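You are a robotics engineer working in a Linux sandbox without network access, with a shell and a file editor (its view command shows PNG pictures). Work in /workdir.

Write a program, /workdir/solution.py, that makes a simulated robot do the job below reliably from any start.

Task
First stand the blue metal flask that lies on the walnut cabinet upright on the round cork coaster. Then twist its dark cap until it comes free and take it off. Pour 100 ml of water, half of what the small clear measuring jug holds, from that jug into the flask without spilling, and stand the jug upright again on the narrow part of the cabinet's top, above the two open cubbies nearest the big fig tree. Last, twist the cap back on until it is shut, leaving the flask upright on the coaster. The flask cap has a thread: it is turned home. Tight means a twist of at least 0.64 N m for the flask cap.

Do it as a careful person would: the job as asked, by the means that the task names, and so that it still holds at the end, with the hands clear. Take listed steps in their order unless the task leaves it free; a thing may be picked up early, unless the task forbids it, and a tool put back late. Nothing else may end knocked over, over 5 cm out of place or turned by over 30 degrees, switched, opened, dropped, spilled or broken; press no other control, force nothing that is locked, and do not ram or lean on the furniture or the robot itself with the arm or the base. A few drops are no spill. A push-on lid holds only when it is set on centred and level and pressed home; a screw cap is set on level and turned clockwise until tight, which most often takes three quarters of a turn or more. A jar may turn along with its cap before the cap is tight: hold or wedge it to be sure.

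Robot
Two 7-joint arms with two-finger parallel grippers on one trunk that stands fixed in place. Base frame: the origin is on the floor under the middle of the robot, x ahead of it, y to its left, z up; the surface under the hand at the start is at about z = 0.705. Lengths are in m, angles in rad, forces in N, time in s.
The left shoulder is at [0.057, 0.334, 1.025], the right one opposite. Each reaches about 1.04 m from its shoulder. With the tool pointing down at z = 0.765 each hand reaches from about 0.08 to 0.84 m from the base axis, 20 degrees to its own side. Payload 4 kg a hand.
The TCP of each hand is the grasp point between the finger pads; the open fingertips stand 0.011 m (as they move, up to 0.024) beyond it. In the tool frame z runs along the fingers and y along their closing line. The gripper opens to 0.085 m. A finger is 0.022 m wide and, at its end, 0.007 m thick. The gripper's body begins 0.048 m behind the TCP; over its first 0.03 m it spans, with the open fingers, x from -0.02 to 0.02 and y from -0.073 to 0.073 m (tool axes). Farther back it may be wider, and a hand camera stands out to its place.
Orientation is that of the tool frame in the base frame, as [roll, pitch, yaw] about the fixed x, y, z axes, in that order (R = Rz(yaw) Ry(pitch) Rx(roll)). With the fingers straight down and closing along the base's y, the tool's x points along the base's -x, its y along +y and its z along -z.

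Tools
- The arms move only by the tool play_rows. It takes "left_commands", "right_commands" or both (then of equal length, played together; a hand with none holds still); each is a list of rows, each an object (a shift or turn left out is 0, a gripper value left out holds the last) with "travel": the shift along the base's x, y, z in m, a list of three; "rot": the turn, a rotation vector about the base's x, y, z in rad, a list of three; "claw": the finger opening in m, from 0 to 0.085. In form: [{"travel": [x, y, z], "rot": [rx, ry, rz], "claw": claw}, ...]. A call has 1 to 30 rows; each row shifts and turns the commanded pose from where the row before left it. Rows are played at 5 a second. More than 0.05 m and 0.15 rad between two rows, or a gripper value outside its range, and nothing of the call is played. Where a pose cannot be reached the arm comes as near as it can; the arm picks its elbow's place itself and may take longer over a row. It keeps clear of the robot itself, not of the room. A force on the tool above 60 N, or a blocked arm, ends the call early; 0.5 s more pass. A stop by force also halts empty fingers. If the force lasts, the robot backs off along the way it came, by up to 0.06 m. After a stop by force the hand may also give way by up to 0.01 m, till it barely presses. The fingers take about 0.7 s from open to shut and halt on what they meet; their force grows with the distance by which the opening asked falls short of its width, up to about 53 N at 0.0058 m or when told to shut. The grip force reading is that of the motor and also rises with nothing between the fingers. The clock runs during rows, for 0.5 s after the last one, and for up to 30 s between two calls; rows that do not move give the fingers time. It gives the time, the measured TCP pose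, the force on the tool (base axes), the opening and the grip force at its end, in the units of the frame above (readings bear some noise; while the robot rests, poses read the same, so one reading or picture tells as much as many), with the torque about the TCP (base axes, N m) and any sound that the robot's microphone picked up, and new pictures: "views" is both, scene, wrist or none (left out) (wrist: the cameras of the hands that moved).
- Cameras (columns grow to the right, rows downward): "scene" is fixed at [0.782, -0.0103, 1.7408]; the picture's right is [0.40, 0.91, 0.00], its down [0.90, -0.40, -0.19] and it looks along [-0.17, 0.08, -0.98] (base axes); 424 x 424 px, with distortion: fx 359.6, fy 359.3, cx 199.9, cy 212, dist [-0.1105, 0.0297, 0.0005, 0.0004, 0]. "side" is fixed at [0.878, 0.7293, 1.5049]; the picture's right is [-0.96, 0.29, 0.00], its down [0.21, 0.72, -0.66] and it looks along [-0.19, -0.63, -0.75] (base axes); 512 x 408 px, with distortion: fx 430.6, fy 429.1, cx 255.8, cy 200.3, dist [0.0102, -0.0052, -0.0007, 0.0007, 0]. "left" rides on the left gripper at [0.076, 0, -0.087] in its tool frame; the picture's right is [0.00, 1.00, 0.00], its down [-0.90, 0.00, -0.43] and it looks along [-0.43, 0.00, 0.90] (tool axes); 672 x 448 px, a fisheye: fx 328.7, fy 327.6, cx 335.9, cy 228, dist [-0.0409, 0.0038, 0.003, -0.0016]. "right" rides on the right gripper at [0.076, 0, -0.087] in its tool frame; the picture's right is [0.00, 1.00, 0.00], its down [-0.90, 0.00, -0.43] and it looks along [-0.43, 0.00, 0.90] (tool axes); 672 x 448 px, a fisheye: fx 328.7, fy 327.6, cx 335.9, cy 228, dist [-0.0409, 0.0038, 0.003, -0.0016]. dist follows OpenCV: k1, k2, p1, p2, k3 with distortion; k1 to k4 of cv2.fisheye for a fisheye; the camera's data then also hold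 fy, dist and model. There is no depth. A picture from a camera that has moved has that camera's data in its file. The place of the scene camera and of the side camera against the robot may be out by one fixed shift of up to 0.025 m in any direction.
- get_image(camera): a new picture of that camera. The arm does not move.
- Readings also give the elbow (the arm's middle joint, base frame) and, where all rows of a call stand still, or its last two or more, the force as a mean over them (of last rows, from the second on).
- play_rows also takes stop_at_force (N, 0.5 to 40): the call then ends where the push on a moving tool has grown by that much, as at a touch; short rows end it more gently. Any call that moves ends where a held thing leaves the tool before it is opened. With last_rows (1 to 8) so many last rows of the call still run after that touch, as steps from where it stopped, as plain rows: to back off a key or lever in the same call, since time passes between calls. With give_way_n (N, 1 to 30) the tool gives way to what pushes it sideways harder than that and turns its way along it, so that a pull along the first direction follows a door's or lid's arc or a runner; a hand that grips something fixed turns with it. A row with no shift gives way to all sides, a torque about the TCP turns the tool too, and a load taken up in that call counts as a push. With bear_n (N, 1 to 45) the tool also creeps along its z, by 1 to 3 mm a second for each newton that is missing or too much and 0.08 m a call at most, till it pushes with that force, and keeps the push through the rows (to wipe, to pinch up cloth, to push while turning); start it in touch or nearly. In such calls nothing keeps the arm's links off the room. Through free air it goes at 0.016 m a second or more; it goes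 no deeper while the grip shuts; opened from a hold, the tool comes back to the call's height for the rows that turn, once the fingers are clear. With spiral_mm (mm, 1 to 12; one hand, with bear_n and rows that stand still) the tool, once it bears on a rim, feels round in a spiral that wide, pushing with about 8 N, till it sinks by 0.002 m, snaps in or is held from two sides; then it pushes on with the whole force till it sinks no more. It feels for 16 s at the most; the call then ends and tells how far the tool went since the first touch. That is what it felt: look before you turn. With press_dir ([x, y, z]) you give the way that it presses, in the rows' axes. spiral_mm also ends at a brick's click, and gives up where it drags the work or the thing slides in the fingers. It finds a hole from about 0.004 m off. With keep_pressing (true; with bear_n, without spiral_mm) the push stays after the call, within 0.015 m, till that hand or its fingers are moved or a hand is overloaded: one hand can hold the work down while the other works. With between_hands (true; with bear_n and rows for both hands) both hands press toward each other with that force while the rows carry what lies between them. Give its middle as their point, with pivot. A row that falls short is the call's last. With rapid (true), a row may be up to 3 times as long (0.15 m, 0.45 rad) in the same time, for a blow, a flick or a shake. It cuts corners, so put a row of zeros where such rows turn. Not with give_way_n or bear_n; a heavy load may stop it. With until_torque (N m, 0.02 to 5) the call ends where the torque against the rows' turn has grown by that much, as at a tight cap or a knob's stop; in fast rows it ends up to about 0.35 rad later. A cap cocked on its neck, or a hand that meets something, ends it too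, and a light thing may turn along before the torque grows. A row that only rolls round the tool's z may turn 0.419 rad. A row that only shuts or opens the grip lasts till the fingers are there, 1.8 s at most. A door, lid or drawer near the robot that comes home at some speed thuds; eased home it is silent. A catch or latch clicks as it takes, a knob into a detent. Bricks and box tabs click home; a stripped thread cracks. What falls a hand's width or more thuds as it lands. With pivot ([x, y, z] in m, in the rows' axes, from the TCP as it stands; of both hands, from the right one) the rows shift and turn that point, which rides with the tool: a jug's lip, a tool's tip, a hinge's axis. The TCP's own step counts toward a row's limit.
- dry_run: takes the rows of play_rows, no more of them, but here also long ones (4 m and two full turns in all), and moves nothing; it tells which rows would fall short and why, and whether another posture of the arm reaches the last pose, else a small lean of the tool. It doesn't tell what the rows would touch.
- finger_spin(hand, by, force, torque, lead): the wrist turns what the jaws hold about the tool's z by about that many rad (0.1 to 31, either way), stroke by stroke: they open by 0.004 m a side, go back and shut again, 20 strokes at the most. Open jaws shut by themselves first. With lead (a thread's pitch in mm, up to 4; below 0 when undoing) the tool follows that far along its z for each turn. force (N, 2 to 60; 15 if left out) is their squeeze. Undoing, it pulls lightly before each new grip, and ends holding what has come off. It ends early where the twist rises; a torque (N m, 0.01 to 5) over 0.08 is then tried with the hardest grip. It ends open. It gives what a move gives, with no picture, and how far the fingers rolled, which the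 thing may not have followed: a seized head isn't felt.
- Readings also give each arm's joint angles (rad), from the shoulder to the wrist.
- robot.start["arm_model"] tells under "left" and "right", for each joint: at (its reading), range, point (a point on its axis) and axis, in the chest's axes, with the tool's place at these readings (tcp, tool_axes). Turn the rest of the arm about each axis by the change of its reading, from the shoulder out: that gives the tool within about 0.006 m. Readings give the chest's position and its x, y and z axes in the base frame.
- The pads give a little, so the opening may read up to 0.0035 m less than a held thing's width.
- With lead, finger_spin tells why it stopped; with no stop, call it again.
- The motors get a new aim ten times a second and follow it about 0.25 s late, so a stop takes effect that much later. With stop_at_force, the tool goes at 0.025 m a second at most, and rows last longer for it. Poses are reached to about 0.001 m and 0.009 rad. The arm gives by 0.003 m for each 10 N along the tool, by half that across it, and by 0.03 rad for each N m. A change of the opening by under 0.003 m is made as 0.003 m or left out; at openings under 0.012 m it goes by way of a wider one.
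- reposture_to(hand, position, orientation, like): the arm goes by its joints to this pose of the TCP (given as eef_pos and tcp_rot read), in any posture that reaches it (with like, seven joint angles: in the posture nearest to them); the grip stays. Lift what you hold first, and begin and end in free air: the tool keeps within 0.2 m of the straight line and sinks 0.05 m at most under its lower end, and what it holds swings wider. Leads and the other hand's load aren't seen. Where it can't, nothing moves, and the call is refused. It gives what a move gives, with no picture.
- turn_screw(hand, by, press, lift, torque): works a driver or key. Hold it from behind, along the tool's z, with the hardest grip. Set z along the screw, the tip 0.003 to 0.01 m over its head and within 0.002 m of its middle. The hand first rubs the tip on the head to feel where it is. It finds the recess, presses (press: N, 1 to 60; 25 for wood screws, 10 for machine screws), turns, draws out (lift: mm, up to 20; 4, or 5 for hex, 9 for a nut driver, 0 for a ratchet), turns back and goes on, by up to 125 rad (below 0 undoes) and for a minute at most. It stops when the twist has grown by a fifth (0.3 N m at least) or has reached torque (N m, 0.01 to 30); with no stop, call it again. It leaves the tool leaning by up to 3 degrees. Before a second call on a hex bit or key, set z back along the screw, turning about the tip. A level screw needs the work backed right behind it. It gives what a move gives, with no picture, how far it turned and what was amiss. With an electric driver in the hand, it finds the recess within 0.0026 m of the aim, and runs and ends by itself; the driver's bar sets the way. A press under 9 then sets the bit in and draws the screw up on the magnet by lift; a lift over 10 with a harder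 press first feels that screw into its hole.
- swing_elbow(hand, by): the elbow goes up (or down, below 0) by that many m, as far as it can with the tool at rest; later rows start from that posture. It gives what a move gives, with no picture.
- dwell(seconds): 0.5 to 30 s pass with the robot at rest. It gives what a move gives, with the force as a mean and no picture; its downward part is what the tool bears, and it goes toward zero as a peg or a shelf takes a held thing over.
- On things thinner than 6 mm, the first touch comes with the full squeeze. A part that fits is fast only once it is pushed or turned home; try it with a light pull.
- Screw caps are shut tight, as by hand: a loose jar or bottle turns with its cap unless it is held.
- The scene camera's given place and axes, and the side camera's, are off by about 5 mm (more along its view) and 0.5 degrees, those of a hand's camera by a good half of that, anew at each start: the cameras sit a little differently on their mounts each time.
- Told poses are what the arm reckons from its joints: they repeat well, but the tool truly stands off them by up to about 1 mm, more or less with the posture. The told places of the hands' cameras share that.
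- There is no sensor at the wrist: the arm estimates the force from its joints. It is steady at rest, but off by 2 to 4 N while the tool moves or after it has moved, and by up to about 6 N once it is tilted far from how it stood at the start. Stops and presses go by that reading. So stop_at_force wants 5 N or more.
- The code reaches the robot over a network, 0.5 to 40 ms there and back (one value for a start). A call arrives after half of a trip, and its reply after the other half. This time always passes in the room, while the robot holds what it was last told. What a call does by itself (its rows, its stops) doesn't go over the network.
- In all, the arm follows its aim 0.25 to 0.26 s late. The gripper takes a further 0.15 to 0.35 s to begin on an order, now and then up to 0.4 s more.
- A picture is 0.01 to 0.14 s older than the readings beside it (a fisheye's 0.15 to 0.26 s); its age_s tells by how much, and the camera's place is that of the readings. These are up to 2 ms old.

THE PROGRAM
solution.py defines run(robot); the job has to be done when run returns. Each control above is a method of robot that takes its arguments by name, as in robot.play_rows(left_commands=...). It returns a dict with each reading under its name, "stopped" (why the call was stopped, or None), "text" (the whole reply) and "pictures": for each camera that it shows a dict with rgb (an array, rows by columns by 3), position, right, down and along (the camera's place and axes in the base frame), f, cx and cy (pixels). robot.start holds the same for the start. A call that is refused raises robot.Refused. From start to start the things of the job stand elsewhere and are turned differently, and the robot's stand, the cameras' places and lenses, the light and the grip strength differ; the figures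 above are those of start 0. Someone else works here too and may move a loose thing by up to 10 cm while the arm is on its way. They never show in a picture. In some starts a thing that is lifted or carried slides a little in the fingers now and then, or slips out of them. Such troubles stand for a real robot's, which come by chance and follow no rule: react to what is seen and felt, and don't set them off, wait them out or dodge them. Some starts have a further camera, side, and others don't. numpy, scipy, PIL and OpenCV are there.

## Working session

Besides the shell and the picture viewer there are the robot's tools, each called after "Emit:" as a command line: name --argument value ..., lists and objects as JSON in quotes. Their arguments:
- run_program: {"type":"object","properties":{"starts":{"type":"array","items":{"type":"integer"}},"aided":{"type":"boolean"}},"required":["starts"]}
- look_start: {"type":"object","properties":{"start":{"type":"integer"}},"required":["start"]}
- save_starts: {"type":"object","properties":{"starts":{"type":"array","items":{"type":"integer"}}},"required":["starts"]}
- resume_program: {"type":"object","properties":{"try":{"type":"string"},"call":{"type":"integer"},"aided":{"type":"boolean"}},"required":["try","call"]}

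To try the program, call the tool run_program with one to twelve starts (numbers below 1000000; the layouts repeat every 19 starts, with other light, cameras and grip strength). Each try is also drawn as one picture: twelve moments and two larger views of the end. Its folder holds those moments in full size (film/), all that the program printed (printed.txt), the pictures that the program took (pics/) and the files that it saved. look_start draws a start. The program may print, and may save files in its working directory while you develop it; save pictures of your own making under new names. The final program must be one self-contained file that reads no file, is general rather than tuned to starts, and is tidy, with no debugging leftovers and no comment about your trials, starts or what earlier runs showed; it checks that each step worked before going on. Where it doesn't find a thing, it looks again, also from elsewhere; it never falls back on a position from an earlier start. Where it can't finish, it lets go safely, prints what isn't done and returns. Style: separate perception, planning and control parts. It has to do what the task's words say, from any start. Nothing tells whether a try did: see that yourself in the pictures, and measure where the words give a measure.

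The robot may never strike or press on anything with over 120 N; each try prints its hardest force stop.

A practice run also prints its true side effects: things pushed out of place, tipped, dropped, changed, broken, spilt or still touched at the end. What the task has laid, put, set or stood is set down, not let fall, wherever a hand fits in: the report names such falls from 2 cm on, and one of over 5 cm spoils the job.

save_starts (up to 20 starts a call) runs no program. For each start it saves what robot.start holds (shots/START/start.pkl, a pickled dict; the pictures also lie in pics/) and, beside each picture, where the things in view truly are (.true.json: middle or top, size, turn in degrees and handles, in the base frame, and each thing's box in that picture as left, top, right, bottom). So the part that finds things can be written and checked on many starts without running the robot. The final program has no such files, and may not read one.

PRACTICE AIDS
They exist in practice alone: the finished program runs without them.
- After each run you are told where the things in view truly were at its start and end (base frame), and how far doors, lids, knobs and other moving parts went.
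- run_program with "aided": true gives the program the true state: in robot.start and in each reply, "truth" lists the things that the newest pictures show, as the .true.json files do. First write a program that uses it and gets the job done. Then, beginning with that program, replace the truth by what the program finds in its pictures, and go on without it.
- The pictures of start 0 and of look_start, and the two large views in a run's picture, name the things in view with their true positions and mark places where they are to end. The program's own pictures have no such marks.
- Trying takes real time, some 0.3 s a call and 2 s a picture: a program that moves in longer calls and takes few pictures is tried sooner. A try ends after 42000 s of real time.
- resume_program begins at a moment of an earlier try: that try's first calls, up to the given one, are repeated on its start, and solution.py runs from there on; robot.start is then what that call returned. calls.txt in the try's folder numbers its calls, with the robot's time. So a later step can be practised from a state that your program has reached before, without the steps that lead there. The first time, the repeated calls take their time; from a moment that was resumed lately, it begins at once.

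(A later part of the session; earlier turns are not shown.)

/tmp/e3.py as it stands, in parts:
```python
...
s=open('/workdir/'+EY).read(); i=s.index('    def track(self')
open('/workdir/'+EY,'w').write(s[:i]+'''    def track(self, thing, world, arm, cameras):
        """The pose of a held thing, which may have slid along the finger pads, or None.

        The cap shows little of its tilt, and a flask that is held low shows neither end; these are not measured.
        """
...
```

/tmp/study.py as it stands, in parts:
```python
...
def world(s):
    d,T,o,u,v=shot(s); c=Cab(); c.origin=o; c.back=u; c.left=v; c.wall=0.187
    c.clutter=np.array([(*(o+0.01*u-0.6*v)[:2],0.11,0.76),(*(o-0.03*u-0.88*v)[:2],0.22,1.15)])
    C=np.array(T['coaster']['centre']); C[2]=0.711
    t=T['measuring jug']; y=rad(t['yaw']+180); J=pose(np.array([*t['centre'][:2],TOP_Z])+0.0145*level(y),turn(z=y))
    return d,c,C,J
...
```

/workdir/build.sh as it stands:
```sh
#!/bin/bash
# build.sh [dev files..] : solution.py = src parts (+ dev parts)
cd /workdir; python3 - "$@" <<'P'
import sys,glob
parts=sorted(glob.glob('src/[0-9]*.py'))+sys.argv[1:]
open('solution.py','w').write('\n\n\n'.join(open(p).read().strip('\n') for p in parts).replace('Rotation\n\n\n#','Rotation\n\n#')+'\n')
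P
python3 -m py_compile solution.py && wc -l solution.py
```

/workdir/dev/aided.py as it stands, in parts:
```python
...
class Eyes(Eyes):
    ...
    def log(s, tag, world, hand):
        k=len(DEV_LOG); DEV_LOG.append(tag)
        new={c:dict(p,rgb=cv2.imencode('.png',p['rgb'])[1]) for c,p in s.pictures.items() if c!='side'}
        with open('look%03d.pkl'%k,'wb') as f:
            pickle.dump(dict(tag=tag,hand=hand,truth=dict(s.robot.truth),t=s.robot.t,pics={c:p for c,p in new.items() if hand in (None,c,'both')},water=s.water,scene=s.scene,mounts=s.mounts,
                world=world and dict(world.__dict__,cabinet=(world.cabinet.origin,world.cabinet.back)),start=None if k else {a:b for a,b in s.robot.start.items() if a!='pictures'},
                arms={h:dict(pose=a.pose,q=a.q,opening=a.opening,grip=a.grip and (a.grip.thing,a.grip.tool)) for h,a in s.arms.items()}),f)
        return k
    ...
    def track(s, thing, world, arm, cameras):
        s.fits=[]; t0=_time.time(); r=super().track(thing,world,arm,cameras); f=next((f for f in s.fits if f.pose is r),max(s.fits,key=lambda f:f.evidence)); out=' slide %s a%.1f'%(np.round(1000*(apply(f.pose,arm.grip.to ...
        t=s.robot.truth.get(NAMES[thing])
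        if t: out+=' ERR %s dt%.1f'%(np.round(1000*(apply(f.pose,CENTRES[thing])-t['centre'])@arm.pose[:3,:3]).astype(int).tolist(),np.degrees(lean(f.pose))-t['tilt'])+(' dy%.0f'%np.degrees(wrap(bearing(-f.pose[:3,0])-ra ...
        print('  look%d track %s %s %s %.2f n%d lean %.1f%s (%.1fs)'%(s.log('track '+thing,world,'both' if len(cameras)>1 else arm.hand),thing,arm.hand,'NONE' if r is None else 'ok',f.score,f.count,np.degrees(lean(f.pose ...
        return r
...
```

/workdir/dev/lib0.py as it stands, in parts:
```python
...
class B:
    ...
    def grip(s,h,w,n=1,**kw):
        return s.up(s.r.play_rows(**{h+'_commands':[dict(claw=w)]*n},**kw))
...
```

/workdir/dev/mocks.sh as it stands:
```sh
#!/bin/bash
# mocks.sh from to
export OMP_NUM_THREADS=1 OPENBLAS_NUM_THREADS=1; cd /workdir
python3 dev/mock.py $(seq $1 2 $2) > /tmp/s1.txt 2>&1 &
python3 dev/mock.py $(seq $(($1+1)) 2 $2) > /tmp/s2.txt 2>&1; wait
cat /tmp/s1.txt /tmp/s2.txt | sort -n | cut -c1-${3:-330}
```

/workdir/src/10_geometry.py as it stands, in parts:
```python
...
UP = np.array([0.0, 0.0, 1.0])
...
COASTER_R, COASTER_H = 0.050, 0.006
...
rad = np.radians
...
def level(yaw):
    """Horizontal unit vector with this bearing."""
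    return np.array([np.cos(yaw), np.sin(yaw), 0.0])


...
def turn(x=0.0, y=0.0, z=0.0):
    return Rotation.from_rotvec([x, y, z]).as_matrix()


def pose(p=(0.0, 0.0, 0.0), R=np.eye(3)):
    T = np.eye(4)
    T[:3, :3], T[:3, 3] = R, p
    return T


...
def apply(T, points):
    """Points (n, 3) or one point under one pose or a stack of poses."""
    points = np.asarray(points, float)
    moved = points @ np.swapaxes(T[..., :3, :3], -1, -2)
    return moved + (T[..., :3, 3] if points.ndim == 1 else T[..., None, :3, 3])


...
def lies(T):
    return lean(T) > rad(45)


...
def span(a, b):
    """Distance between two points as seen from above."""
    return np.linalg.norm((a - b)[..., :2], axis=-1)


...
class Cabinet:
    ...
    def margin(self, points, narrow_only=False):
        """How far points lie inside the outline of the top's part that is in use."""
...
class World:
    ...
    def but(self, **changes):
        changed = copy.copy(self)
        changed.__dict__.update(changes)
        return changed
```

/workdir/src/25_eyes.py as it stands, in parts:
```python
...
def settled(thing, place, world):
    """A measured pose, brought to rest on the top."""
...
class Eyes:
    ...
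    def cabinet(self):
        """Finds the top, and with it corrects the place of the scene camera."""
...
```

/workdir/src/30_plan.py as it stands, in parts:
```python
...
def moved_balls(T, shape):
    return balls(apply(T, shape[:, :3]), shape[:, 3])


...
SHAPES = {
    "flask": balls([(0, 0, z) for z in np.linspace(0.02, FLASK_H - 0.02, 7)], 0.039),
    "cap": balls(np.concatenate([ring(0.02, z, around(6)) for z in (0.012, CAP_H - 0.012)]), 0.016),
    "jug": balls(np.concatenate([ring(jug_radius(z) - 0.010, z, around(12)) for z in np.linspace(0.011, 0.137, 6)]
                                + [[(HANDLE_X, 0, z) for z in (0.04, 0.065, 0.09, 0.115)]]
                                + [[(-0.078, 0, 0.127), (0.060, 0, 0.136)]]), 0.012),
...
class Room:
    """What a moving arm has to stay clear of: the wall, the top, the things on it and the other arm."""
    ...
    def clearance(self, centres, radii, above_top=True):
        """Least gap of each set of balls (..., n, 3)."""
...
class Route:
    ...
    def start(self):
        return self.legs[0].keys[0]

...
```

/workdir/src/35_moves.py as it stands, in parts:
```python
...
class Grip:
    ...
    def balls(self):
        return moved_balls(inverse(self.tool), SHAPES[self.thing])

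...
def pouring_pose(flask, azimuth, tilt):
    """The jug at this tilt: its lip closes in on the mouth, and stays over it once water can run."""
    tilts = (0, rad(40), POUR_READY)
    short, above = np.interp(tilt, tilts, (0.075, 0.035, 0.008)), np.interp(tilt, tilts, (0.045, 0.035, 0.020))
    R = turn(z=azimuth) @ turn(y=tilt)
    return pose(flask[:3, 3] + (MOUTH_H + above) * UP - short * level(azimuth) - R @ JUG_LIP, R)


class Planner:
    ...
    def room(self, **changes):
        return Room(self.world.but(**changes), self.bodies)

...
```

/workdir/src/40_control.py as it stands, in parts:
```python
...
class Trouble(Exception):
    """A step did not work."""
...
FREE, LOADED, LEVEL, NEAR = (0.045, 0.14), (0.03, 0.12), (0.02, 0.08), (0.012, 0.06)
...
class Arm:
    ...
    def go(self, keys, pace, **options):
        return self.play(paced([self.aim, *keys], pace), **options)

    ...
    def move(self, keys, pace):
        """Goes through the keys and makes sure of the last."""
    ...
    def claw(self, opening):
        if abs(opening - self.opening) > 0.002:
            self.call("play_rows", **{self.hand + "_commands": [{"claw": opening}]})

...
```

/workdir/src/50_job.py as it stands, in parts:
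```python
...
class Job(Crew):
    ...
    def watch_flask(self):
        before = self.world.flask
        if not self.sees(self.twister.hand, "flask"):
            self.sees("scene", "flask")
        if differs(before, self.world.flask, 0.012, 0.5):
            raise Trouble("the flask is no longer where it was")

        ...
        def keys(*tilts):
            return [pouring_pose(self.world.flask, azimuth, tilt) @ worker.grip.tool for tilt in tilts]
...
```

```bash
cd /workdir && cat dev/tight.py; cat dev/slides.py; ls runs | wc -l; du -sh runs; df -h . | tail -1
```

```text
# ---- development only: dry job, then measure the twist that frees the cap ----
class Job(Job):
    def has_water(s): return not s.world.capped or s.pourings
    def jug_is_away(s): s.pourings=1; return True
    def breakaway(s,tag):
        t=s.twister; foot,(low,high)=s.reach_cap_on_flask(); s.grip_cap(); r=s.eyes.robot; y=low
        for k in range(14):
            rep=r.dwell(seconds=0.6); T=r.truth
            print('  BREAK',tag,'%.1f deg'%np.degrees(y-low),'Mz twister %.2f worker %.2f'%(rep[t.hand+'_moment'][2],rep[s.worker.hand+'_moment'][2]),'cap %.1f flask %.1f'%(T['flask cap']['yaw'],T['vacuum flask']['yaw']),'tool %.1f'%np.degrees(wrap(bearing(t.held[:3,0])-low)))
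            t.swing(foot,(y,y+0.025),0,0.0125); y+=0.025
        t.let_go()
    def shut_flask(s):
        super().shut_flask(); s.hold_flask(); s.breakaway('end'); s.leave_flask()
import re,glob,sys,os,numpy as np
tot={}
for d in sorted(sum((glob.glob('runs/%s_*'%r) for r in sys.argv[1:]),[])):
    f=d+'/log.txt' if os.path.exists(d+'/log.txt') else d+'/printed.txt'
    prev=None; since=None; out=[]; held=0
    for l in open(f):
        m=re.search(r'#(\d+) t([\d.]+) (\w+) (\w) n(\d+) \[(.*?)\].*HELD (\w+) d\[(.*?)\] dt(-?\d+)( dy(-?\d+))?',l)
        if not m:
            if re.search(r'#\d+ t.* n1 .*o0.0[38]',l): pass
            continue
        t=float(m[2]); v=np.array([*map(float,m[8].split(',')),float(m[9]),float(m[11] or 0)]); key=(m[4],m[7])
        if prev and prev[0]==key and t-prev[1]<25:
            dv=v-prev[2]; held+=t-prev[1]
            if np.abs(dv[:3]).max()>=5 and np.abs(v[:3]).max()>=5 or (np.abs(dv[3:]).max()>=5 and np.abs(v[3:]).max()>=5): out.append('%s #%s %s n%s t%.0f..%.0f(+%.0f) z%s %s'%(m[7],m[1],m[3],m[5],prev[1],t,t-since,m[6].split(',')[2],v.astype(int).tolist()))
        else: since=t
        prev=(key,t,v)
    print(d,'held %.0f s'%held,*out,sep='\n    ' if out else ' ')
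78
2.1G	runs
/dev/vda        252G  3.8G   78G   5% /
```

```bash
cd /workdir && timeout 570 dev/mocks.sh 0 18
```

```text
0 jug 0.05 -0.15 sim 390 real 36 repo 17 meaN shaN star oper pour pour shur Nonr  []
1 jug -0.10 0.05 sim 432 real 24 repo 11 meaN shaN star oper pour pour shur Nonr  []
2 jug -0.05 0.05 sim 363 real 28 repo 9 meaN shaN star oper pour shur Nonr  []
3 jug 0.05 0.00 sim 477 real 30 repo 15 meaN shaN star oper pour pour shur Nonr  []
4 jug -0.00 0.00 sim 414 real 29 repo 12 meaN shaN star oper pour shur Nonr  []
5 jug -0.05 0.05 sim 340 real 20 repo 7 meaN shaN star oper pour shur Nonr  []
6 jug 0.00 0.10 sim 491 real 21 repo 8 meaN shaN stal opel poul poul shul Nonl  []
7 jug -0.05 -0.00 sim 363 real 32 repo 9 meaN shaN star oper pour pour shur Nonr  []
8 jug 0.05 0.00 sim 428 real 53 repo 16 meaN shaN star oper pour pour shur shar shur Nonr  ['Trouble: the right hand finds no way to the flask.']
9 jug -0.05 0.10 sim 474 real 20 repo 13 meaN shaN star oper pour pour shur Nonr  []
10 jug 0.00 0.05 sim 494 real 18 repo 9 meaN shaN star oper pour pour shur Nonr  []
11 jug -0.10 0.05 sim 373 real 26 repo 12 meaN shaN star oper pour pour shur Nonr  []
12 jug 0.00 0.10 sim 415 real 60 repo 7 meaN shaN stal opel poul shul Nonl  []
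13 jug 0.05 -0.20 sim 361 real 30 repo 11 meaN shaN star oper pour pour shur Nonr  []
14 jug 0.05 -0.20 sim 354 real 33 repo 10 meaN shaN star oper pour pour shur Nonr  []
15 jug -0.00 -0.05 sim 384 real 32 repo 12 meaN shaN star oper pour pour shur Nonr  []
16 jug 0.05 -0.15 sim 310 real 32 repo 7 meaN shaN star oper pour shur Nonr  []
17 jug -0.10 0.05 sim 373 real 25 repo 13 meaN shaN star oper pour pour shur Nonr  []
18 jug 0.05 -0.20 sim 307 real 28 repo 5 meaN shaN star oper pour shur Nonr  []
```

```bash
cd /workdir && cat > dev/shove.py <<'E'
# ---- development only: dry job with faked troubles (wrong belief = moved thing; opened grip = slip) ----
class Arm(Arm):
    slip=None
    def play(s, poses, **o):
        if s.slip and s.grip and len(poses) and np.max([P[2,3] for P in poses])>s.aim[2,3]+0.02 and not o:
            h,s.slip=s.slip,None; z=s.aim[2,3]; k=next((i for i,P in enumerate(poses) if P[2,3]>z+h),len(poses)-1)
            super().play(poses[:k+1]); print('FAKE slip',s.grip.thing,'at %.3f'%(s.aim[2,3]-z))
            s.claw(min(0.085,s.opening+0.02))
            if s.grip.thing=='jug' and s.grip.width<0.008 or s.grip.thing=='cap': s.claw(0.0)
            else:
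                thing,s.grip=s.grip.thing,None; raise Trouble(f"the {thing} slipped out of the {s.hand} hand")
            return super().play(poses[k:k+2])
        return super().play(poses,**o)
class Job(Job):
    def __init__(s,robot):
        super().__init__(robot); seed=int(np.asarray(robot.start['pictures']['scene']['rgb'],np.int64).sum()%100000) if robot.start['pictures']['scene'] else 5
        s.rnd=np.random.default_rng(seed); s.seen=set()
    def gauge(s): return None
    def tip(s,azimuth):
        w=s.worker; keys=lambda *t:[pouring_pose(s.world.flask,azimuth,x)@w.grip.tool for x in t]
        s.track(w); w.move(keys(0,rad(20)),LEVEL); s.watch_flask(); s.pourings+=1; s.poured=100.0; w.go(keys(0),LEVEL)
    def shove(s,thing):
        T=getattr(s.world,thing); mid=apply(T,0.11*UP*lies(T))
        for _ in range(200):
            d=s.rnd.uniform(0.04,0.10)*level(s.rnd.uniform(-np.pi,np.pi)); N=pose(mid+d,turn(z=s.rnd.uniform(-0.5,0.5)*(thing=='jug' or lies(T))))@pose(-mid)@T
            B=moved_balls(N,SHAPES.get(thing,balls([(0,0,0.02)],0.05))); room=Room(s.world.but(**{thing:None}) if thing!='coaster' else s.world)
            if s.world.cabinet.margin(B[:,:3]).min()>0.03 and room.clearance(B[:,:3],B[:,3],False)>0.03 and (thing=='coaster' or (span(B[:,:3],s.world.seat)-B[:,3]).min()>COASTER_R):
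                print('FAKE shove',thing,d.round(3)); setattr(s.world,thing,settled(thing,N,s.world)); return
    def take(s,arm,thing,plan):
        key=(thing,s.world.capped,s.pourings,thing=='flask' and lies(s.world.flask)); first=key not in s.seen; s.seen.add(key); u=s.rnd.random()
        free=thing!='flask' or lies(s.world.flask)
        if first and u<0.45 and free: s.shove(thing)
        r=super().take(arm,thing,plan)
        if first and u>0.55 and free: arm.slip=s.rnd.uniform(0.015,0.04)
        return r
    def stand_flask(s):
        if 'coaster' not in s.seen and s.rnd.random()<0.5: s.shove('coaster'); s.glance=lambda:None
        s.seen.add('coaster')
        try: super().stand_flask()
        finally: s.__dict__.pop('glance',None)
    def onto_coaster(s,arm): s.__dict__.pop('glance',None); super().onto_coaster(arm)
E
./build.sh dev/aided.py dev/shove.py
```

```text
2407 solution.py
```

Emit:
run_program --starts '[58,60,62,64,68,72,74,76,69,63,67,65]' --aided true

```text
start 58: the program ran to its end; ended at 528 s after 273 calls; force stops 0; side effects: none; picture: runs/022_start58/film.png
truly, at the start (base frame, m): vacuum flask middle [0.863, 0.082, 0.738], turned 96.0 degrees; coaster middle [0.844, -0.075, 0.708], turned 179.0 degrees; measuring jug middle [0.822, -0.241, 0.777], turned -17.0 degrees; narrow walnut top top [0.91, 0.068, 0.705], turned -90.0 degrees; flask cap middle [0.764, 0.072, 0.738], turned 96.0 degrees
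truly, at the end (base frame, m): vacuum flask middle [0.841, -0.073, 0.812], turned -122.0 degrees; coaster middle [0.845, -0.076, 0.708], turned 179.0 degrees; measuring jug middle [0.812, 0.154, 0.777], turned -72.0 degrees; narrow walnut top top [0.91, 0.068, 0.705], turned -90.0 degrees; flask cap middle [0.841, -0.073, 0.912], turned -91.0 degrees; dark cloth middle [0.904, -0.503, 0.721], its own corners [[0.883, -0.483, 0.706], [0.833, -0.54, 0.721], [0.961, -0.61, 0.706], [0.963, -0.463, 0.706]], 37% lying open
FAKE shove coaster [-0.044  0.026  0.   ] FAKE shove flask [0.023 0.043 0.   ] FAKE shove jug [0.046 0.009 0.   ] FAKE shove cap [0.049 0.002 0.   ] real 930 s

start 60: the program ran to its end; ended at 680 s after 359 calls; force stops 0; side effects: none; picture: runs/022_start60/film.png
truly, at the start (base frame, m): vacuum flask middle [0.763, 0.082, 0.738], turned 96.0 degrees; coaster middle [0.699, -0.226, 0.708], turned -157.0 degrees; measuring jug middle [0.901, -0.113, 0.777], turned 159.0 degrees; narrow walnut top top [0.81, 0.068, 0.705], turned -90.0 degrees; flask cap middle [0.664, 0.072, 0.738], turned 96.0 degrees
truly, at the end (base frame, m): vacuum flask middle [0.7, -0.226, 0.812], turned -132.0 degrees; coaster middle [0.7, -0.227, 0.708], turned -156.0 degrees; measuring jug middle [0.864, 0.054, 0.777], turned -78.0 degrees; narrow walnut top top [0.81, 0.068, 0.705], turned -90.0 degrees; flask cap middle [0.7, -0.226, 0.912], turned -11.0 degrees; dark cloth middle [0.804, -0.503, 0.721], its own corners [[0.783, -0.483, 0.706], [0.733, -0.54, 0.721], [0.861, -0.61, 0.706], [0.863, -0.463, 0.706]], 37% lying open; pothos in a red pot middle [0.762, -0.762, 0.884], turned -90.0 degrees
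FAKE slip flask at 0.065 Trouble: the flask slipped out of the left hand. FAKE slip jug at 0.044 Trouble: the jug slipped out of the right hand. FAKE slip cap at 0.022 real 1255 s

start 62: the program ran to its end; ended at 546 s after 258 calls; force stops 0; side effects: none; picture: runs/022_start62/film.png
truly, at the start (base frame, m): vacuum flask middle [0.813, 0.182, 0.738], turned 96.0 degrees; coaster middle [0.864, 0.033, 0.708], turned 110.0 degrees; measuring jug middle [0.803, -0.155, 0.777], turned 75.0 degrees; narrow walnut top top [0.86, 0.168, 0.705], turned -90.0 degrees; flask cap middle [0.714, 0.172, 0.738], turned 96.0 degrees
truly, at the end (base frame, m): vacuum flask middle [0.871, 0.034, 0.812], turned -106.0 degrees; coaster middle [0.865, 0.033, 0.708], turned 110.0 degrees; measuring jug middle [0.802, 0.276, 0.777], turned 130.0 degrees; narrow walnut top top [0.86, 0.168, 0.705], turned -90.0 degrees; flask cap middle [0.799, 0.362, 0.725], turned 12.0 degrees; dark cloth middle [0.854, -0.403, 0.721], its own corners [[0.833, -0.383, 0.706], [0.783, -0.44, 0.721], [0.911, -0.51, 0.706], [0.913, -0.363, 0.706]], 37% lying open
FAKE shove coaster [-0.085 -0.006  0.   ] Trouble: the cap slipped out of the left hand. FAKE slip jug at 0.026 Trouble: the jug slipped out of the right hand. Trouble: the flask is no longer where it was. Trouble: the left hand finds no way to the cap. Trouble: the left hand finds no way to the cap. Trouble: the left hand finds no way to the cap. Trouble: the left hand finds no way to the cap. Trouble: the left hand finds no way to the cap. Not done: shut the flask again. real 870 s

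start 64: the program ran to its end; ended at 473 s after 235 calls; force stops 0; side effects: none; picture: runs/022_start64/film.png
truly, at the start (base frame, m): vacuum flask middle [0.813, 0.182, 0.738], turned 96.0 degrees; coaster middle [0.749, 0.016, 0.708], turned 96.0 degrees; measuring jug middle [0.903, -0.149, 0.777], turned 71.0 degrees; narrow walnut top top [0.86, 0.168, 0.705], turned -90.0 degrees; flask cap middle [0.714, 0.172, 0.738], turned 96.0 degrees
truly, at the end (base frame, m): vacuum flask middle [0.748, 0.015, 0.812], turned -110.0 degrees; coaster middle [0.75, 0.016, 0.708], turned 96.0 degrees; measuring jug middle [0.802, 0.178, 0.777], turned 123.0 degrees; narrow walnut top top [0.86, 0.168, 0.705], turned -90.0 degrees; flask cap middle [0.748, 0.015, 0.912], turned 17.0 degrees; dark cloth middle [0.854, -0.403, 0.721], its own corners [[0.833, -0.383, 0.706], [0.783, -0.44, 0.721], [0.911, -0.51, 0.706], [0.913, -0.363, 0.706]], 37% lying open
FAKE shove flask [-0.01   0.097  0.   ] FAKE shove jug [-0.074 -0.042  0.   ] real 863 s

start 68: the program ran to its end; ended at 511 s after 244 calls; force stops 0; side effects: none; picture: runs/022_start68/film.png
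truly, at the start (base frame, m): vacuum flask middle [0.763, 0.182, 0.738], turned 96.0 degrees; coaster middle [0.838, 0.059, 0.708], turned -8.0 degrees; measuring jug middle [0.798, -0.085, 0.777], turned -172.0 degrees; flask cap middle [0.664, 0.172, 0.738], turned 96.0 degrees
truly, at the end (base frame, m): vacuum flask middle [0.841, 0.057, 0.812], turned -114.0 degrees; coaster middle [0.839, 0.06, 0.708], turned -8.0 degrees; measuring jug middle [0.759, 0.203, 0.777], turned -96.0 degrees; narrow walnut top top [0.81, 0.168, 0.705], turned -90.0 degrees; flask cap middle [0.841, 0.057, 0.912], turned -50.0 degrees; dark cloth middle [0.804, -0.403, 0.721], its own corners [[0.783, -0.383, 0.706], [0.733, -0.44, 0.721], [0.861, -0.51, 0.706], [0.863, -0.363, 0.706]], 37% lying open
FAKE shove coaster [-0.063 -0.006  0.   ] FAKE shove flask [-0.     0.051  0.   ] Trouble: the cap slipped out of the left hand. FAKE shove jug [-0.036  0.021  0.   ] FAKE slip cap at 0.041 Trouble: the cap slipped out of the left hand. real 875 s

start 72: the program ran to its end; ended at 532 s after 259 calls; force stops 0; side effects: none; picture: runs/022_start72/film.png
truly, at the start (base frame, m): vacuum flask middle [0.813, 0.132, 0.738], turned 96.0 degrees; coaster middle [0.724, -0.162, 0.708], turned -72.0 degrees; measuring jug middle [0.918, -0.199, 0.777], turned -122.0 degrees; narrow walnut top top [0.86, 0.118, 0.705], turned -90.0 degrees; flask cap middle [0.714, 0.122, 0.738], turned 96.0 degrees
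truly, at the end (base frame, m): vacuum flask middle [0.726, -0.165, 0.812], turned -110.0 degrees; coaster middle [0.725, -0.161, 0.708], turned -72.0 degrees; measuring jug middle [0.867, 0.103, 0.777], turned -74.0 degrees; narrow walnut top top [0.86, 0.118, 0.705], turned -90.0 degrees; flask cap middle [0.726, -0.165, 0.912], turned 31.0 degrees; dark cloth middle [0.854, -0.453, 0.721], its own corners [[0.833, -0.433, 0.706], [0.783, -0.49, 0.721], [0.911, -0.56, 0.706], [0.913, -0.413, 0.706]], 37% lying open; pothos in a red pot middle [0.812, -0.712, 0.884], turned -90.0 degrees
FAKE shove coaster [ 0.048 -0.036  0.   ] FAKE slip flask at 0.035 Trouble: the flask slipped out of the left hand. FAKE shove jug [-0.003  0.062  0.   ] FAKE slip cap at 0.041 Trouble: the cap slipped out of the left hand. real 967 s

start 74: the program ran to its end; ended at 466 s after 234 calls; force stops 0; side effects: none; picture: runs/022_start74/film.png
truly, at the start (base frame, m): vacuum flask middle [0.763, 0.182, 0.738], turned 96.0 degrees; coaster middle [0.821, 0.05, 0.708], turned -137.0 degrees; measuring jug middle [0.856, -0.12, 0.777], turned 179.0 degrees; narrow walnut top top [0.81, 0.169, 0.705], turned -90.0 degrees; flask cap middle [0.664, 0.173, 0.738], turned 96.0 degrees
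truly, at the end (base frame, m): vacuum flask middle [0.818, 0.051, 0.812], turned -114.0 degrees; coaster middle [0.823, 0.05, 0.708], turned -137.0 degrees; measuring jug middle [0.716, 0.203, 0.777], turned -64.0 degrees; narrow walnut top top [0.81, 0.169, 0.705], turned -90.0 degrees; flask cap middle [0.818, 0.051, 0.912], turned 47.0 degrees; dark cloth middle [0.804, -0.403, 0.721], its own corners [[0.784, -0.383, 0.706], [0.733, -0.44, 0.721], [0.861, -0.51, 0.706], [0.863, -0.363, 0.706]], 37% lying open
FAKE shove flask [0.01  0.069 0.   ] FAKE shove jug [-0.029  0.03   0.   ] FAKE shove cap [0.028 0.03  0.   ] real 838 s

start 76: the program ran to its end; ended at 643 s after 310 calls; force stops 0; side effects: none; picture: runs/022_start76/film.png
truly, at the start (base frame, m): vacuum flask middle [0.763, 0.182, 0.738], turned 96.0 degrees; coaster middle [0.683, 0.012, 0.708], turned -175.0 degrees; measuring jug middle [0.743, -0.153, 0.777], turned 179.0 degrees; narrow walnut top top [0.81, 0.168, 0.705], turned -90.0 degrees; flask cap middle [0.664, 0.172, 0.738], turned 96.0 degrees
truly, at the end (base frame, m): vacuum flask middle [0.678, 0.011, 0.812], turned -104.0 degrees; coaster middle [0.686, 0.01, 0.708], turned -175.0 degrees; measuring jug middle [0.863, 0.004, 0.777], turned -65.0 degrees; narrow walnut top top [0.81, 0.168, 0.705], turned -90.0 degrees; flask cap middle [0.678, 0.011, 0.912], turned -32.0 degrees; dark cloth middle [0.804, -0.403, 0.721], its own corners [[0.783, -0.383, 0.706], [0.733, -0.44, 0.721], [0.861, -0.51, 0.706], [0.863, -0.363, 0.706]], 37% lying open
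FAKE shove coaster [0.041 0.    0.   ] FAKE slip flask at 0.065 Trouble: the flask slipped out of the left hand. FAKE slip jug at 0.033 Trouble: the jug slipped out of the right hand. FAKE slip cap at 0.041 Trouble: the cap slipped out of the left hand. real 1177 s

start 69: the program ran to its end; ended at 639 s after 279 calls; force stops 0; side effects: none; picture: runs/022_start69/film.png
truly, at the start (base frame, m): vacuum flask middle [0.516, 0.704, 0.738], turned 141.0 degrees; coaster middle [0.676, 0.695, 0.708], turned -51.0 degrees; measuring jug middle [0.612, 0.522, 0.777], turned 101.0 degrees; narrow walnut top top [0.56, 0.728, 0.705], turned -45.0 degrees; flask cap middle [0.453, 0.627, 0.738], turned 141.0 degrees
truly, at the end (base frame, m): vacuum flask middle [0.675, 0.695, 0.812], turned -86.0 degrees; coaster middle [0.677, 0.695, 0.708], turned -51.0 degrees; measuring jug middle [0.478, 0.804, 0.777], turned 122.0 degrees; narrow walnut top top [0.56, 0.728, 0.705], turned -45.0 degrees; flask cap middle [0.675, 0.695, 0.912], turned 65.0 degrees
truly, parts that move: first walnut drawer slides from 0 (shut) to 270 (open) mm: 0 at the start, 0 to 0 on the way, 0 at the end
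FAKE shove coaster [0.037 0.02  0.   ] FAKE slip flask at 0.035 Trouble: the flask slipped out of the left hand. FAKE shove jug [0.043 0.034 0.   ] FAKE shove cap [ 0.006 -0.042  0.   ] real 1121 s

start 63: the program ran to its end; ended at 637 s after 374 calls; force stops 0; side effects: none; picture: runs/022_start63/film.png
truly, at the start (base frame, m): vacuum flask middle [0.863, 0.132, 0.738], turned 96.0 degrees; coaster middle [0.971, -0.07, 0.708], turned -99.0 degrees; measuring jug middle [0.813, -0.185, 0.777], turned -89.0 degrees; narrow walnut top top [0.91, 0.118, 0.705], turned -90.0 degrees
truly, at the end (base frame, m): vacuum flask middle [0.967, -0.068, 0.812], turned -125.0 degrees; coaster middle [0.973, -0.068, 0.708], turned -99.0 degrees; measuring jug middle [0.906, 0.202, 0.777], turned -96.0 degrees; narrow walnut top top [0.91, 0.118, 0.705], turned -90.0 degrees; flask cap middle [0.967, -0.068, 0.912], turned -127.0 degrees; dark cloth middle [0.904, -0.453, 0.721], its own corners [[0.883, -0.433, 0.706], [0.833, -0.49, 0.721], [0.961, -0.56, 0.706], [0.963, -0.413, 0.706]], 37% lying open
FAKE shove flask [0.004 0.08  0.   ] FAKE shove jug [ 0.035 -0.066  0.   ] Trouble: the left hand finds no way to the jug. FAKE slip cap at 0.041 Trouble: the cap slipped out of the right hand. real 1134 s

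start 67: the program ran to its end; ended at 728 s after 413 calls; force stops 0; side effects: none; picture: runs/022_start67/film.png
truly, at the start (base frame, m): vacuum flask middle [0.813, 0.132, 0.738], turned 96.0 degrees; coaster middle [0.957, -0.002, 0.708], turned 113.0 degrees; measuring jug middle [0.892, -0.175, 0.777], turned 21.0 degrees; narrow walnut top top [0.86, 0.118, 0.705], turned -90.0 degrees; flask cap middle [0.714, 0.122, 0.738], turned 96.0 degrees
truly, at the end (base frame, m): vacuum flask middle [0.954, 0.002, 0.812], turned -143.0 degrees; coaster middle [0.959, -0.001, 0.708], turned 112.0 degrees; measuring jug middle [0.86, 0.152, 0.777], turned -91.0 degrees; narrow walnut top top [0.86, 0.118, 0.705], turned -90.0 degrees; flask cap middle [0.954, 0.002, 0.912], turned -87.0 degrees; dark cloth middle [0.854, -0.453, 0.721], its own corners [[0.833, -0.433, 0.706], [0.783, -0.49, 0.721], [0.911, -0.56, 0.706], [0.913, -0.413, 0.706]], 37% lying open
FAKE slip flask at 0.035 Trouble: the flask slipped out of the left hand. FAKE slip jug at 0.033 FAKE slip cap at 0.041 Trouble: the cap slipped out of the left hand. real 1324 s

start 65: the program ran to its end; ended at 471 s after 247 calls; force stops 0; side effects: none; picture: runs/022_start65/film.png
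truly, at the start (base frame, m): vacuum flask middle [0.763, 0.182, 0.738], turned 96.0 degrees; coaster middle [0.742, -0.064, 0.708], turned 119.0 degrees; measuring jug middle [0.928, -0.123, 0.777], turned 52.0 degrees; narrow walnut top top [0.81, 0.169, 0.705], turned -90.0 degrees; flask cap middle [0.664, 0.173, 0.738], turned 96.0 degrees
truly, at the end (base frame, m): vacuum flask middle [0.74, -0.063, 0.812], turned -118.0 degrees; coaster middle [0.743, -0.065, 0.708], turned 119.0 degrees; measuring jug middle [0.8, 0.128, 0.777], turned 120.0 degrees; narrow walnut top top [0.81, 0.169, 0.705], turned -90.0 degrees; flask cap middle [0.74, -0.063, 0.912], turned -68.0 degrees; dark cloth middle [0.804, -0.403, 0.721], its own corners [[0.784, -0.383, 0.706], [0.733, -0.44, 0.721], [0.861, -0.51, 0.706], [0.863, -0.363, 0.706]], 37% lying open
FAKE shove jug [-0.057 -0.076  0.   ] FAKE shove cap [-0.076  0.033  0.   ] real 874 s
```

```bash
cd /workdir && for s in 62 68; do echo "=== $s"; grep -n -m1 -B12 -A22 "Trouble: the cap slipped" runs/022_start$s/log.txt | sed -e 's/ q\[[^]]*\]//' | cut -c1-260; done
```

```text
=== 62
89-  #77 t159.9 play l n1 [0.8597, 0.0353, 0.9239] o0.0853 F[1.3, 0.4, 0.4] M[0.11, 0.23, -0.04] | lag[0, 0, 3] flask[0.86, 0.036, 0.813] y-102 t0
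90-  #78 t163.1 play l n9 [0.8594, 0.0352, 0.9229] o0.0853 F[0.8, 2.1, 2.7] M[0.4, 0.23, -0.08] | lag[-1, 0, 2]
91-  #79 t164.9 play l n1 [0.8598, 0.0353, 0.9232] o0.0656 F[2.2, 3.0, 0.8] M[0.22, 0.19, -0.18] | lag[0, 0, 2] flask[0.86, 0.035, 0.813] y-102 t0 cap[0.86, 0.035, 0.917] y-43 t0
92-  #80 t167.4 play l n10 [0.8602, 0.0351, 0.9234] o0.0656 F[2.1, 4.6, -0.8] M[-0.13, 0.16, -0.26] | lag[0, 0, 1] HELD cap d[-2, 0, 1] dt0 | flask[0.86, 0.036, 0.813] y-102 t0 cap[0.86, 0.035, 0.917] y27 t0
93-  #81 t169.0 play l n5 [0.8601, 0.035, 0.9315] o0.0656 F[1.2, 2.8, -1.2] M[-0.05, 0.11, -0.22] | lag[0, 0, 2] HELD cap d[-1, 0, 1] dt0 | cap[0.86, 0.035, 0.925] y27 t0
94-  #82 t170.7 play l n5 [0.8595, 0.0353, 0.9688] o0.0651 F[0.1, 0.2, 0.7] M[0.07, 0.17, 0.01] | lag[-1, 0, 2] HELD cap d[-22, 1, 22] dt5 | flask[0.861, 0.036, 0.813] y-102 t0 cap[0.86, 0.035, 0.933] y24 t6
95-  #83 t171.7 play l n2 [0.8601, 0.0349, 0.9664] o0.0651 F[-1.6, 2.4, -0.5] M[0.04, 0.09, -0.12] | lag[0, 0, 0] HELD cap d[-22, 1, 22] dt5 | flask[0.861, 0.035, 0.813] y-102 t1 cap[0.86, 0.034, 0.931] y24 t6
96-  #84 t174.2 play l n9 [0.8605, 0.0356, 0.9668] o0.0651 F[-0.7, 3.6, 3.2] M[0.32, -0.03, -0.03] | lag[0, 1, 0] HELD cap d[-22, -1, 22] dt5 | cap[0.861, 0.036, 0.931] y-46 t6
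97-  #85 t175.7 play l n5 [0.8034, 0.1177, 0.9662] o0.0651 F[-0.1, 2.4, -0.6] M[-0.05, -0.09, -0.15] | lag[0, 1, 0] HELD cap d[-16, 0, 27] dt30 | flask[0.853, 0.038, 0.816] y-104 t10 cap[0.808, 0.111, 0.931] y-44 t31
98-  #86 t178.8 play l n12 [0.7577, 0.3685, 0.8298] o0.0637 F[-1.4, 2.6, -1.3] M[-0.15, -0.14, -0.23] | lag[0, 1, 0] HELD cap d[-20, 0, 29] dt30 | cap[0.764, 0.369, 0.791] y18 t31
99-  look31 track cap left ok 0.50 n39 lean 2.3 slide [-19, 0, 26] a2.3 ERR [1, 0, -3] dt-28.7 (3.6s)
100-  #89 t182.5 play l n5 [0.7542, 0.3672, 0.796] o0.0059 F[0.4, 1.8, 1.5] M[0.0, 0.2, -0.04] STOP stopped in row 5 (left hand): the held thing left the tool; the commanded pose is now the measured one | lag[0, 0, -1] HELD cap d[6, 7, 53] dt0 | cap[0.799, 0.3
101:Trouble: the cap slipped out of the left hand.
102-  #90 t184.3 play l n1 [0.7542, 0.3672, 0.7961] o0.0853 F[0.2, 1.9, 1.4] M[0.0, 0.18, -0.05] | lag[0, 0, 0]
103-  #91 t186.8 play l n10 [0.6867, 0.365, 0.8695] o0.0853 F[1.5, 2.9, 0.1] M[-0.1, 0.08, -0.35] | lag[1, 1, 0]
104-  #92 t187.9 play r n1 [0.8606, 0.0379, 0.7749] o0.0853 F[-0.8, -2.2, 4.5] M[0.4, 0.56, 0.26] | lag[0, 0, 0] flask[0.876, 0.039, 0.814] y-105 t4
105-  #93 t190.4 play r n10 [0.763, 0.047, 0.7961] o0.0853 F[1.2, -5.0, 3.4] M[0.7, 0.27, 0.45] | lag[0, 0, 0] flask[0.871, 0.035, 0.812] y-105 t0
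106-  #94 t193.3 play l n11 [0.7456, 0.2907, 0.9795] o0.0853 F[-0.5, 4.8, 2.8] M[0.31, 0.11, -0.11] | lag[0, 0, 1]
107-  #95 t200.3 play r n30 [0.7516, -0.237, 1.0178] o0.0853 F[-0.6, -1.2, 1.6] M[0.23, -0.04, -0.03] | lag[0, 0, 0]
108-  #96 t201.2 play r n2 [0.7621, -0.2363, 0.975] o0.0853 F[0.0, -1.1, 3.3] M[0.13, 0.13, 0.11] | lag[0, -1, 0]
109-  look32 locate flask left ok 0.71 n123 d0.50 at [0.871, 0.033, 0.711] moved [11, -2, 0] a0 ERR [0, -2, 0] a0 (2.3s)
110-  look33 locate jug left ok 0.56 n195 d0.64 at [0.8, -0.17, 0.705] moved [2, -3, 0] a0 ERR [0, -1, 0] a0 (0.1s)
111-  look34 locate coaster scene ok 0.64 n48 d1.04 at [0.862, 0.033, 0.711] moved [-2, 0, 0] a0 ERR [-3, 0, 0] a0 (0.6s)
112-  look35 capped False
113-  look36 locate flask scene ok 0.71 n123 d1.04 at [0.868, 0.036, 0.711] moved [8, 1, 0] a0 ERR [-3, 1, 0] a0 (0.1s)
114-  look37 locate jug scene ok 0.57 n174 d1.12 at [0.798, -0.167, 0.705] moved [0, 1, 0] a2 ERR [-1, 2, 0] a1 (0.1s)
115-STEP share_out worker right t202
116-  look38 locate flask scene ok 0.71 n123 d1.04 at [0.868, 0.036, 0.711] moved [8, 1, 0] a0 ERR [-3, 1, 0] a0 (0.1s)
117-  look39 locate jug scene ok 0.57 n174 d1.12 at [0.798, -0.167, 0.705] moved [0, 1, 0] a2 ERR [-1, 2, 0] a1 (0.1s)
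118-STEP pour worker right t202
119-  #101 t208.3 play l n8 [0.6755, 0.4428, 1.1649] o0.0853 F[-0.6, 1.6, 2.4] M[0.55, -0.02, 0.02] | lag[0, 0, 0]
120-  #102 t214.8 repo r n0 [0.8125, 0.092, 0.9948] o0.0853 F[-2.4, -1.7, 5.7] M[-0.1, 0.43, -0.07] |
121-  #103 t220.1 repo r n0 [0.6168, -0.0953, 0.9059] o0.0853 F[0.1, -2.8, 3.7] M[0.79, 0.27, 0.3] |
122-  #104 t221.6 play r n5 [0.7279, -0.048, 0.8265] o0.0853 F[-1.3, -3.3, 3.0] M[0.58, 0.02, 0.37] | lag[0, 0, 0]
123-  #105 t223.3 play r n1 [0.7278, -0.0484, 0.8265] o0.0321 F[-1.1, -3.4, 3.4] M[0.61, 0.14, 0.35] | lag[0, 0, 0]
=== 68
77-  #65 t143.7 play l n5 [0.8407, 0.061, 0.9265] o0.0657 F[5.2, 0.0, -5.9] M[0.48, 0.16, 0.23] | lag[1, 0, -2] HELD cap d[-1, 0, 0] dt0 | flask[0.841, 0.061, 0.817] y-100 t0 cap[0.84, 0.061, 0.921] y-101 t0
78-  #66 t145.2 play l n5 [0.8408, 0.0608, 0.9222] o0.0657 F[2.5, -0.2, -0.4] M[0.4, 0.35, 0.33] | lag[1, 0, 2] HELD cap d[-1, 0, 1] dt0 | flask[0.84, 0.061, 0.813] y-100 t0 cap[0.841, 0.061, 0.916] y-101 t0
79-  #67 t146.3 play l n1 [0.8397, 0.0604, 0.9219] o0.0853 F[0.9, -0.4, 1.1] M[0.29, 0.18, 0.07] | lag[0, 0, 1] cap[0.84, 0.061, 0.916] y-101 t0
80-  #68 t149.3 play l n12 [0.8395, 0.0592, 0.922] o0.0853 F[0.9, -0.1, -0.4] M[0.34, 0.16, -0.07] | lag[0, -1, 2]
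81-  #69 t151.1 play l n1 [0.8403, 0.0603, 0.9223] o0.0657 F[2.8, 1.5, -1.0] M[0.03, 0.17, -0.24] | lag[0, 0, 2]
82-  #70 t154.3 play l n13 [0.8399, 0.0607, 0.9231] o0.0657 F[5.7, 0.2, -0.9] M[0.51, 0.38, 0.31] | lag[0, 0, 2] HELD cap d[-2, 0, 0] dt0 | flask[0.84, 0.06, 0.813] y-100 t0 coaster[0.838, 0.06, 0.708] y-8 t0 cap[0.839, 0.06, 0.917] y-10 t0
83-  #71 t155.8 play l n5 [0.84, 0.06, 0.9306] o0.0657 F[1.9, -0.5, -0.1] M[0.26, 0.2, 0.02] | lag[0, -1, 1] HELD cap d[-1, 0, 1] dt0 | flask[0.84, 0.061, 0.813] y-100 t0 cap[0.84, 0.06, 0.925] y-10 t0
84-  #72 t157.3 play l n5 [0.84, 0.0599, 0.9682] o0.0657 F[2.2, 0.1, 1.0] M[0.26, 0.4, 0.11] | lag[0, -1, 2] HELD cap d[-1, 0, 1] dt0 | cap[0.84, 0.06, 0.962] y-10 t0
85-  #73 t158.2 play l n2 [0.8398, 0.0605, 0.9672] o0.0657 F[2.8, -0.2, 0.1] M[0.4, 0.34, 0.18] | lag[0, 0, 1] HELD cap d[-2, 0, 1] dt0 | cap[0.839, 0.06, 0.961] y-10 t0
86-  #74 t161.2 play l n12 [0.8395, 0.0605, 0.966] o0.0657 F[2.8, -0.2, -0.4] M[0.38, 0.24, -0.23] | lag[0, 0, -1] HELD cap d[-1, -1, 1] dt0 | cap[0.84, 0.061, 0.96] y-100 t0
87-  #75 t162.8 play l n5 [0.7952, 0.1509, 0.9666] o0.0657 F[1.5, 1.0, -1.4] M[0.26, -0.04, -0.18] | lag[-1, 0, 0] HELD cap d[-1, 0, 1] dt0 | cap[0.795, 0.151, 0.961] y-100 t0
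88-  #76 t166.0 play l n12 [0.7201, 0.3435, 0.846] o0.0000 F[3.8, -1.5, 1.1] M[0.49, 0.43, 0.08] STOP stopped in row 11 (left hand): the held thing left the tool; the commanded pose is now the measured one | lag[10, -24, 16] HELD cap d[-122, 20, 46] dt-1 | cap
89:Trouble: the cap slipped out of the left hand.
90-  #77 t167.5 play l n1 [0.7202, 0.3434, 0.8463] o0.0853 F[3.6, -1.5, 1.0] M[0.47, 0.4, 0.06] | lag[0, 0, 0]
91-  #78 t170.0 play l n10 [0.6517, 0.3478, 0.92] o0.0853 F[4.1, 0.0, 1.1] M[0.39, 0.49, -0.2] | lag[0, 0, 1]
92-  #79 t171.3 play r n1 [0.8402, 0.0604, 0.7713] o0.0853 F[-2.0, 1.3, -1.4] M[0.1, -0.38, -0.04] | lag[0, 0, 0] flask[0.84, 0.061, 0.812] y-100 t0
93-  #80 t174.0 play r n10 [0.7426, 0.0664, 0.7919] o0.0853 F[-0.9, -0.5, -1.7] M[0.17, -0.53, 0.08] | lag[0, 1, 0]
94-  #81 t176.6 play l n10 [0.7142, 0.3145, 0.9797] o0.0853 F[2.2, 0.9, -1.4] M[0.13, 0.08, -0.35] | lag[0, 0, 1]
95-  #82 t183.8 play r n30 [0.7355, -0.2146, 1.0172] o0.0853 F[-3.0, 1.3, -2.0] M[-0.12, -0.37, -0.22] | lag[-1, 0, -1]
96-  #83 t184.7 play r n2 [0.7469, -0.2125, 0.975] o0.0853 F[-1.7, 0.0, 0.0] M[-0.08, -0.13, -0.25] | lag[0, 1, 0]
97-  look32 locate flask left ok 0.68 n123 d0.50 at [0.84, 0.06, 0.711] moved [0, -1, 0] a0 ERR [0, -1, 0] a0 (2.0s)
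98-  look33 locate jug left ok 0.63 n147 d0.60 at [0.812, -0.084, 0.705] moved [-1, 0, 0] a0 ERR [-1, -1, 0] a0 (0.1s)
99-  look34 locate coaster scene ok 0.70 n49 d1.04 at [0.837, 0.06, 0.711] moved [0, 1, 0] a0 ERR [-1, 0, 0] a0 (0.7s)
100-  look35 capped False
101-  look36 locate flask scene ok 0.72 n123 d1.04 at [0.84, 0.062, 0.711] moved [1, 2, 0] a0 ERR [0, 1, 0] a0 (0.1s)
102-  look37 locate jug scene ok 0.71 n176 d1.04 at [0.813, -0.083, 0.705] moved [0, 0, 0] a1 ERR [0, 0, 0] a0 (0.1s)
103-STEP share_out worker right t186
104-  look38 locate flask scene ok 0.72 n123 d1.04 at [0.84, 0.062, 0.711] moved [1, 2, 0] a0 ERR [0, 1, 0] a0 (0.1s)
105-  look39 locate jug scene ok 0.71 n176 d1.04 at [0.813, -0.083, 0.705] moved [0, 0, 0] a1 ERR [0, 0, 0] a0 (0.1s)
106-STEP pour worker right t186
107-FAKE shove jug [-0.036  0.021  0.   ]
108-  #88 t196.8 repo r n0 [0.8723, 0.1304, 1.1313] o0.0853 F[-3.1, 1.3, -0.4] M[-0.01, -0.22, -0.48] |
109-  #89 t201.9 repo r n0 [0.5528, -0.0754, 1.046] o0.0853 F[2.2, 1.8, -0.4] M[0.03, -0.27, -0.13] |
110-  #90 t203.8 play r n7 [0.6426, -0.0305, 0.826] o0.0853 F[-1.8, 3.8, 0.0] M[0.03, -0.5, 0.23] | lag[0, -1, 0]
111-  #91 t205.3 play r n1 [0.6428, -0.03, 0.8264] o0.0316 F[0.2, 2.5, 1.3] M[0.22, -0.29, 0.14] | lag[0, 0, 0]
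```

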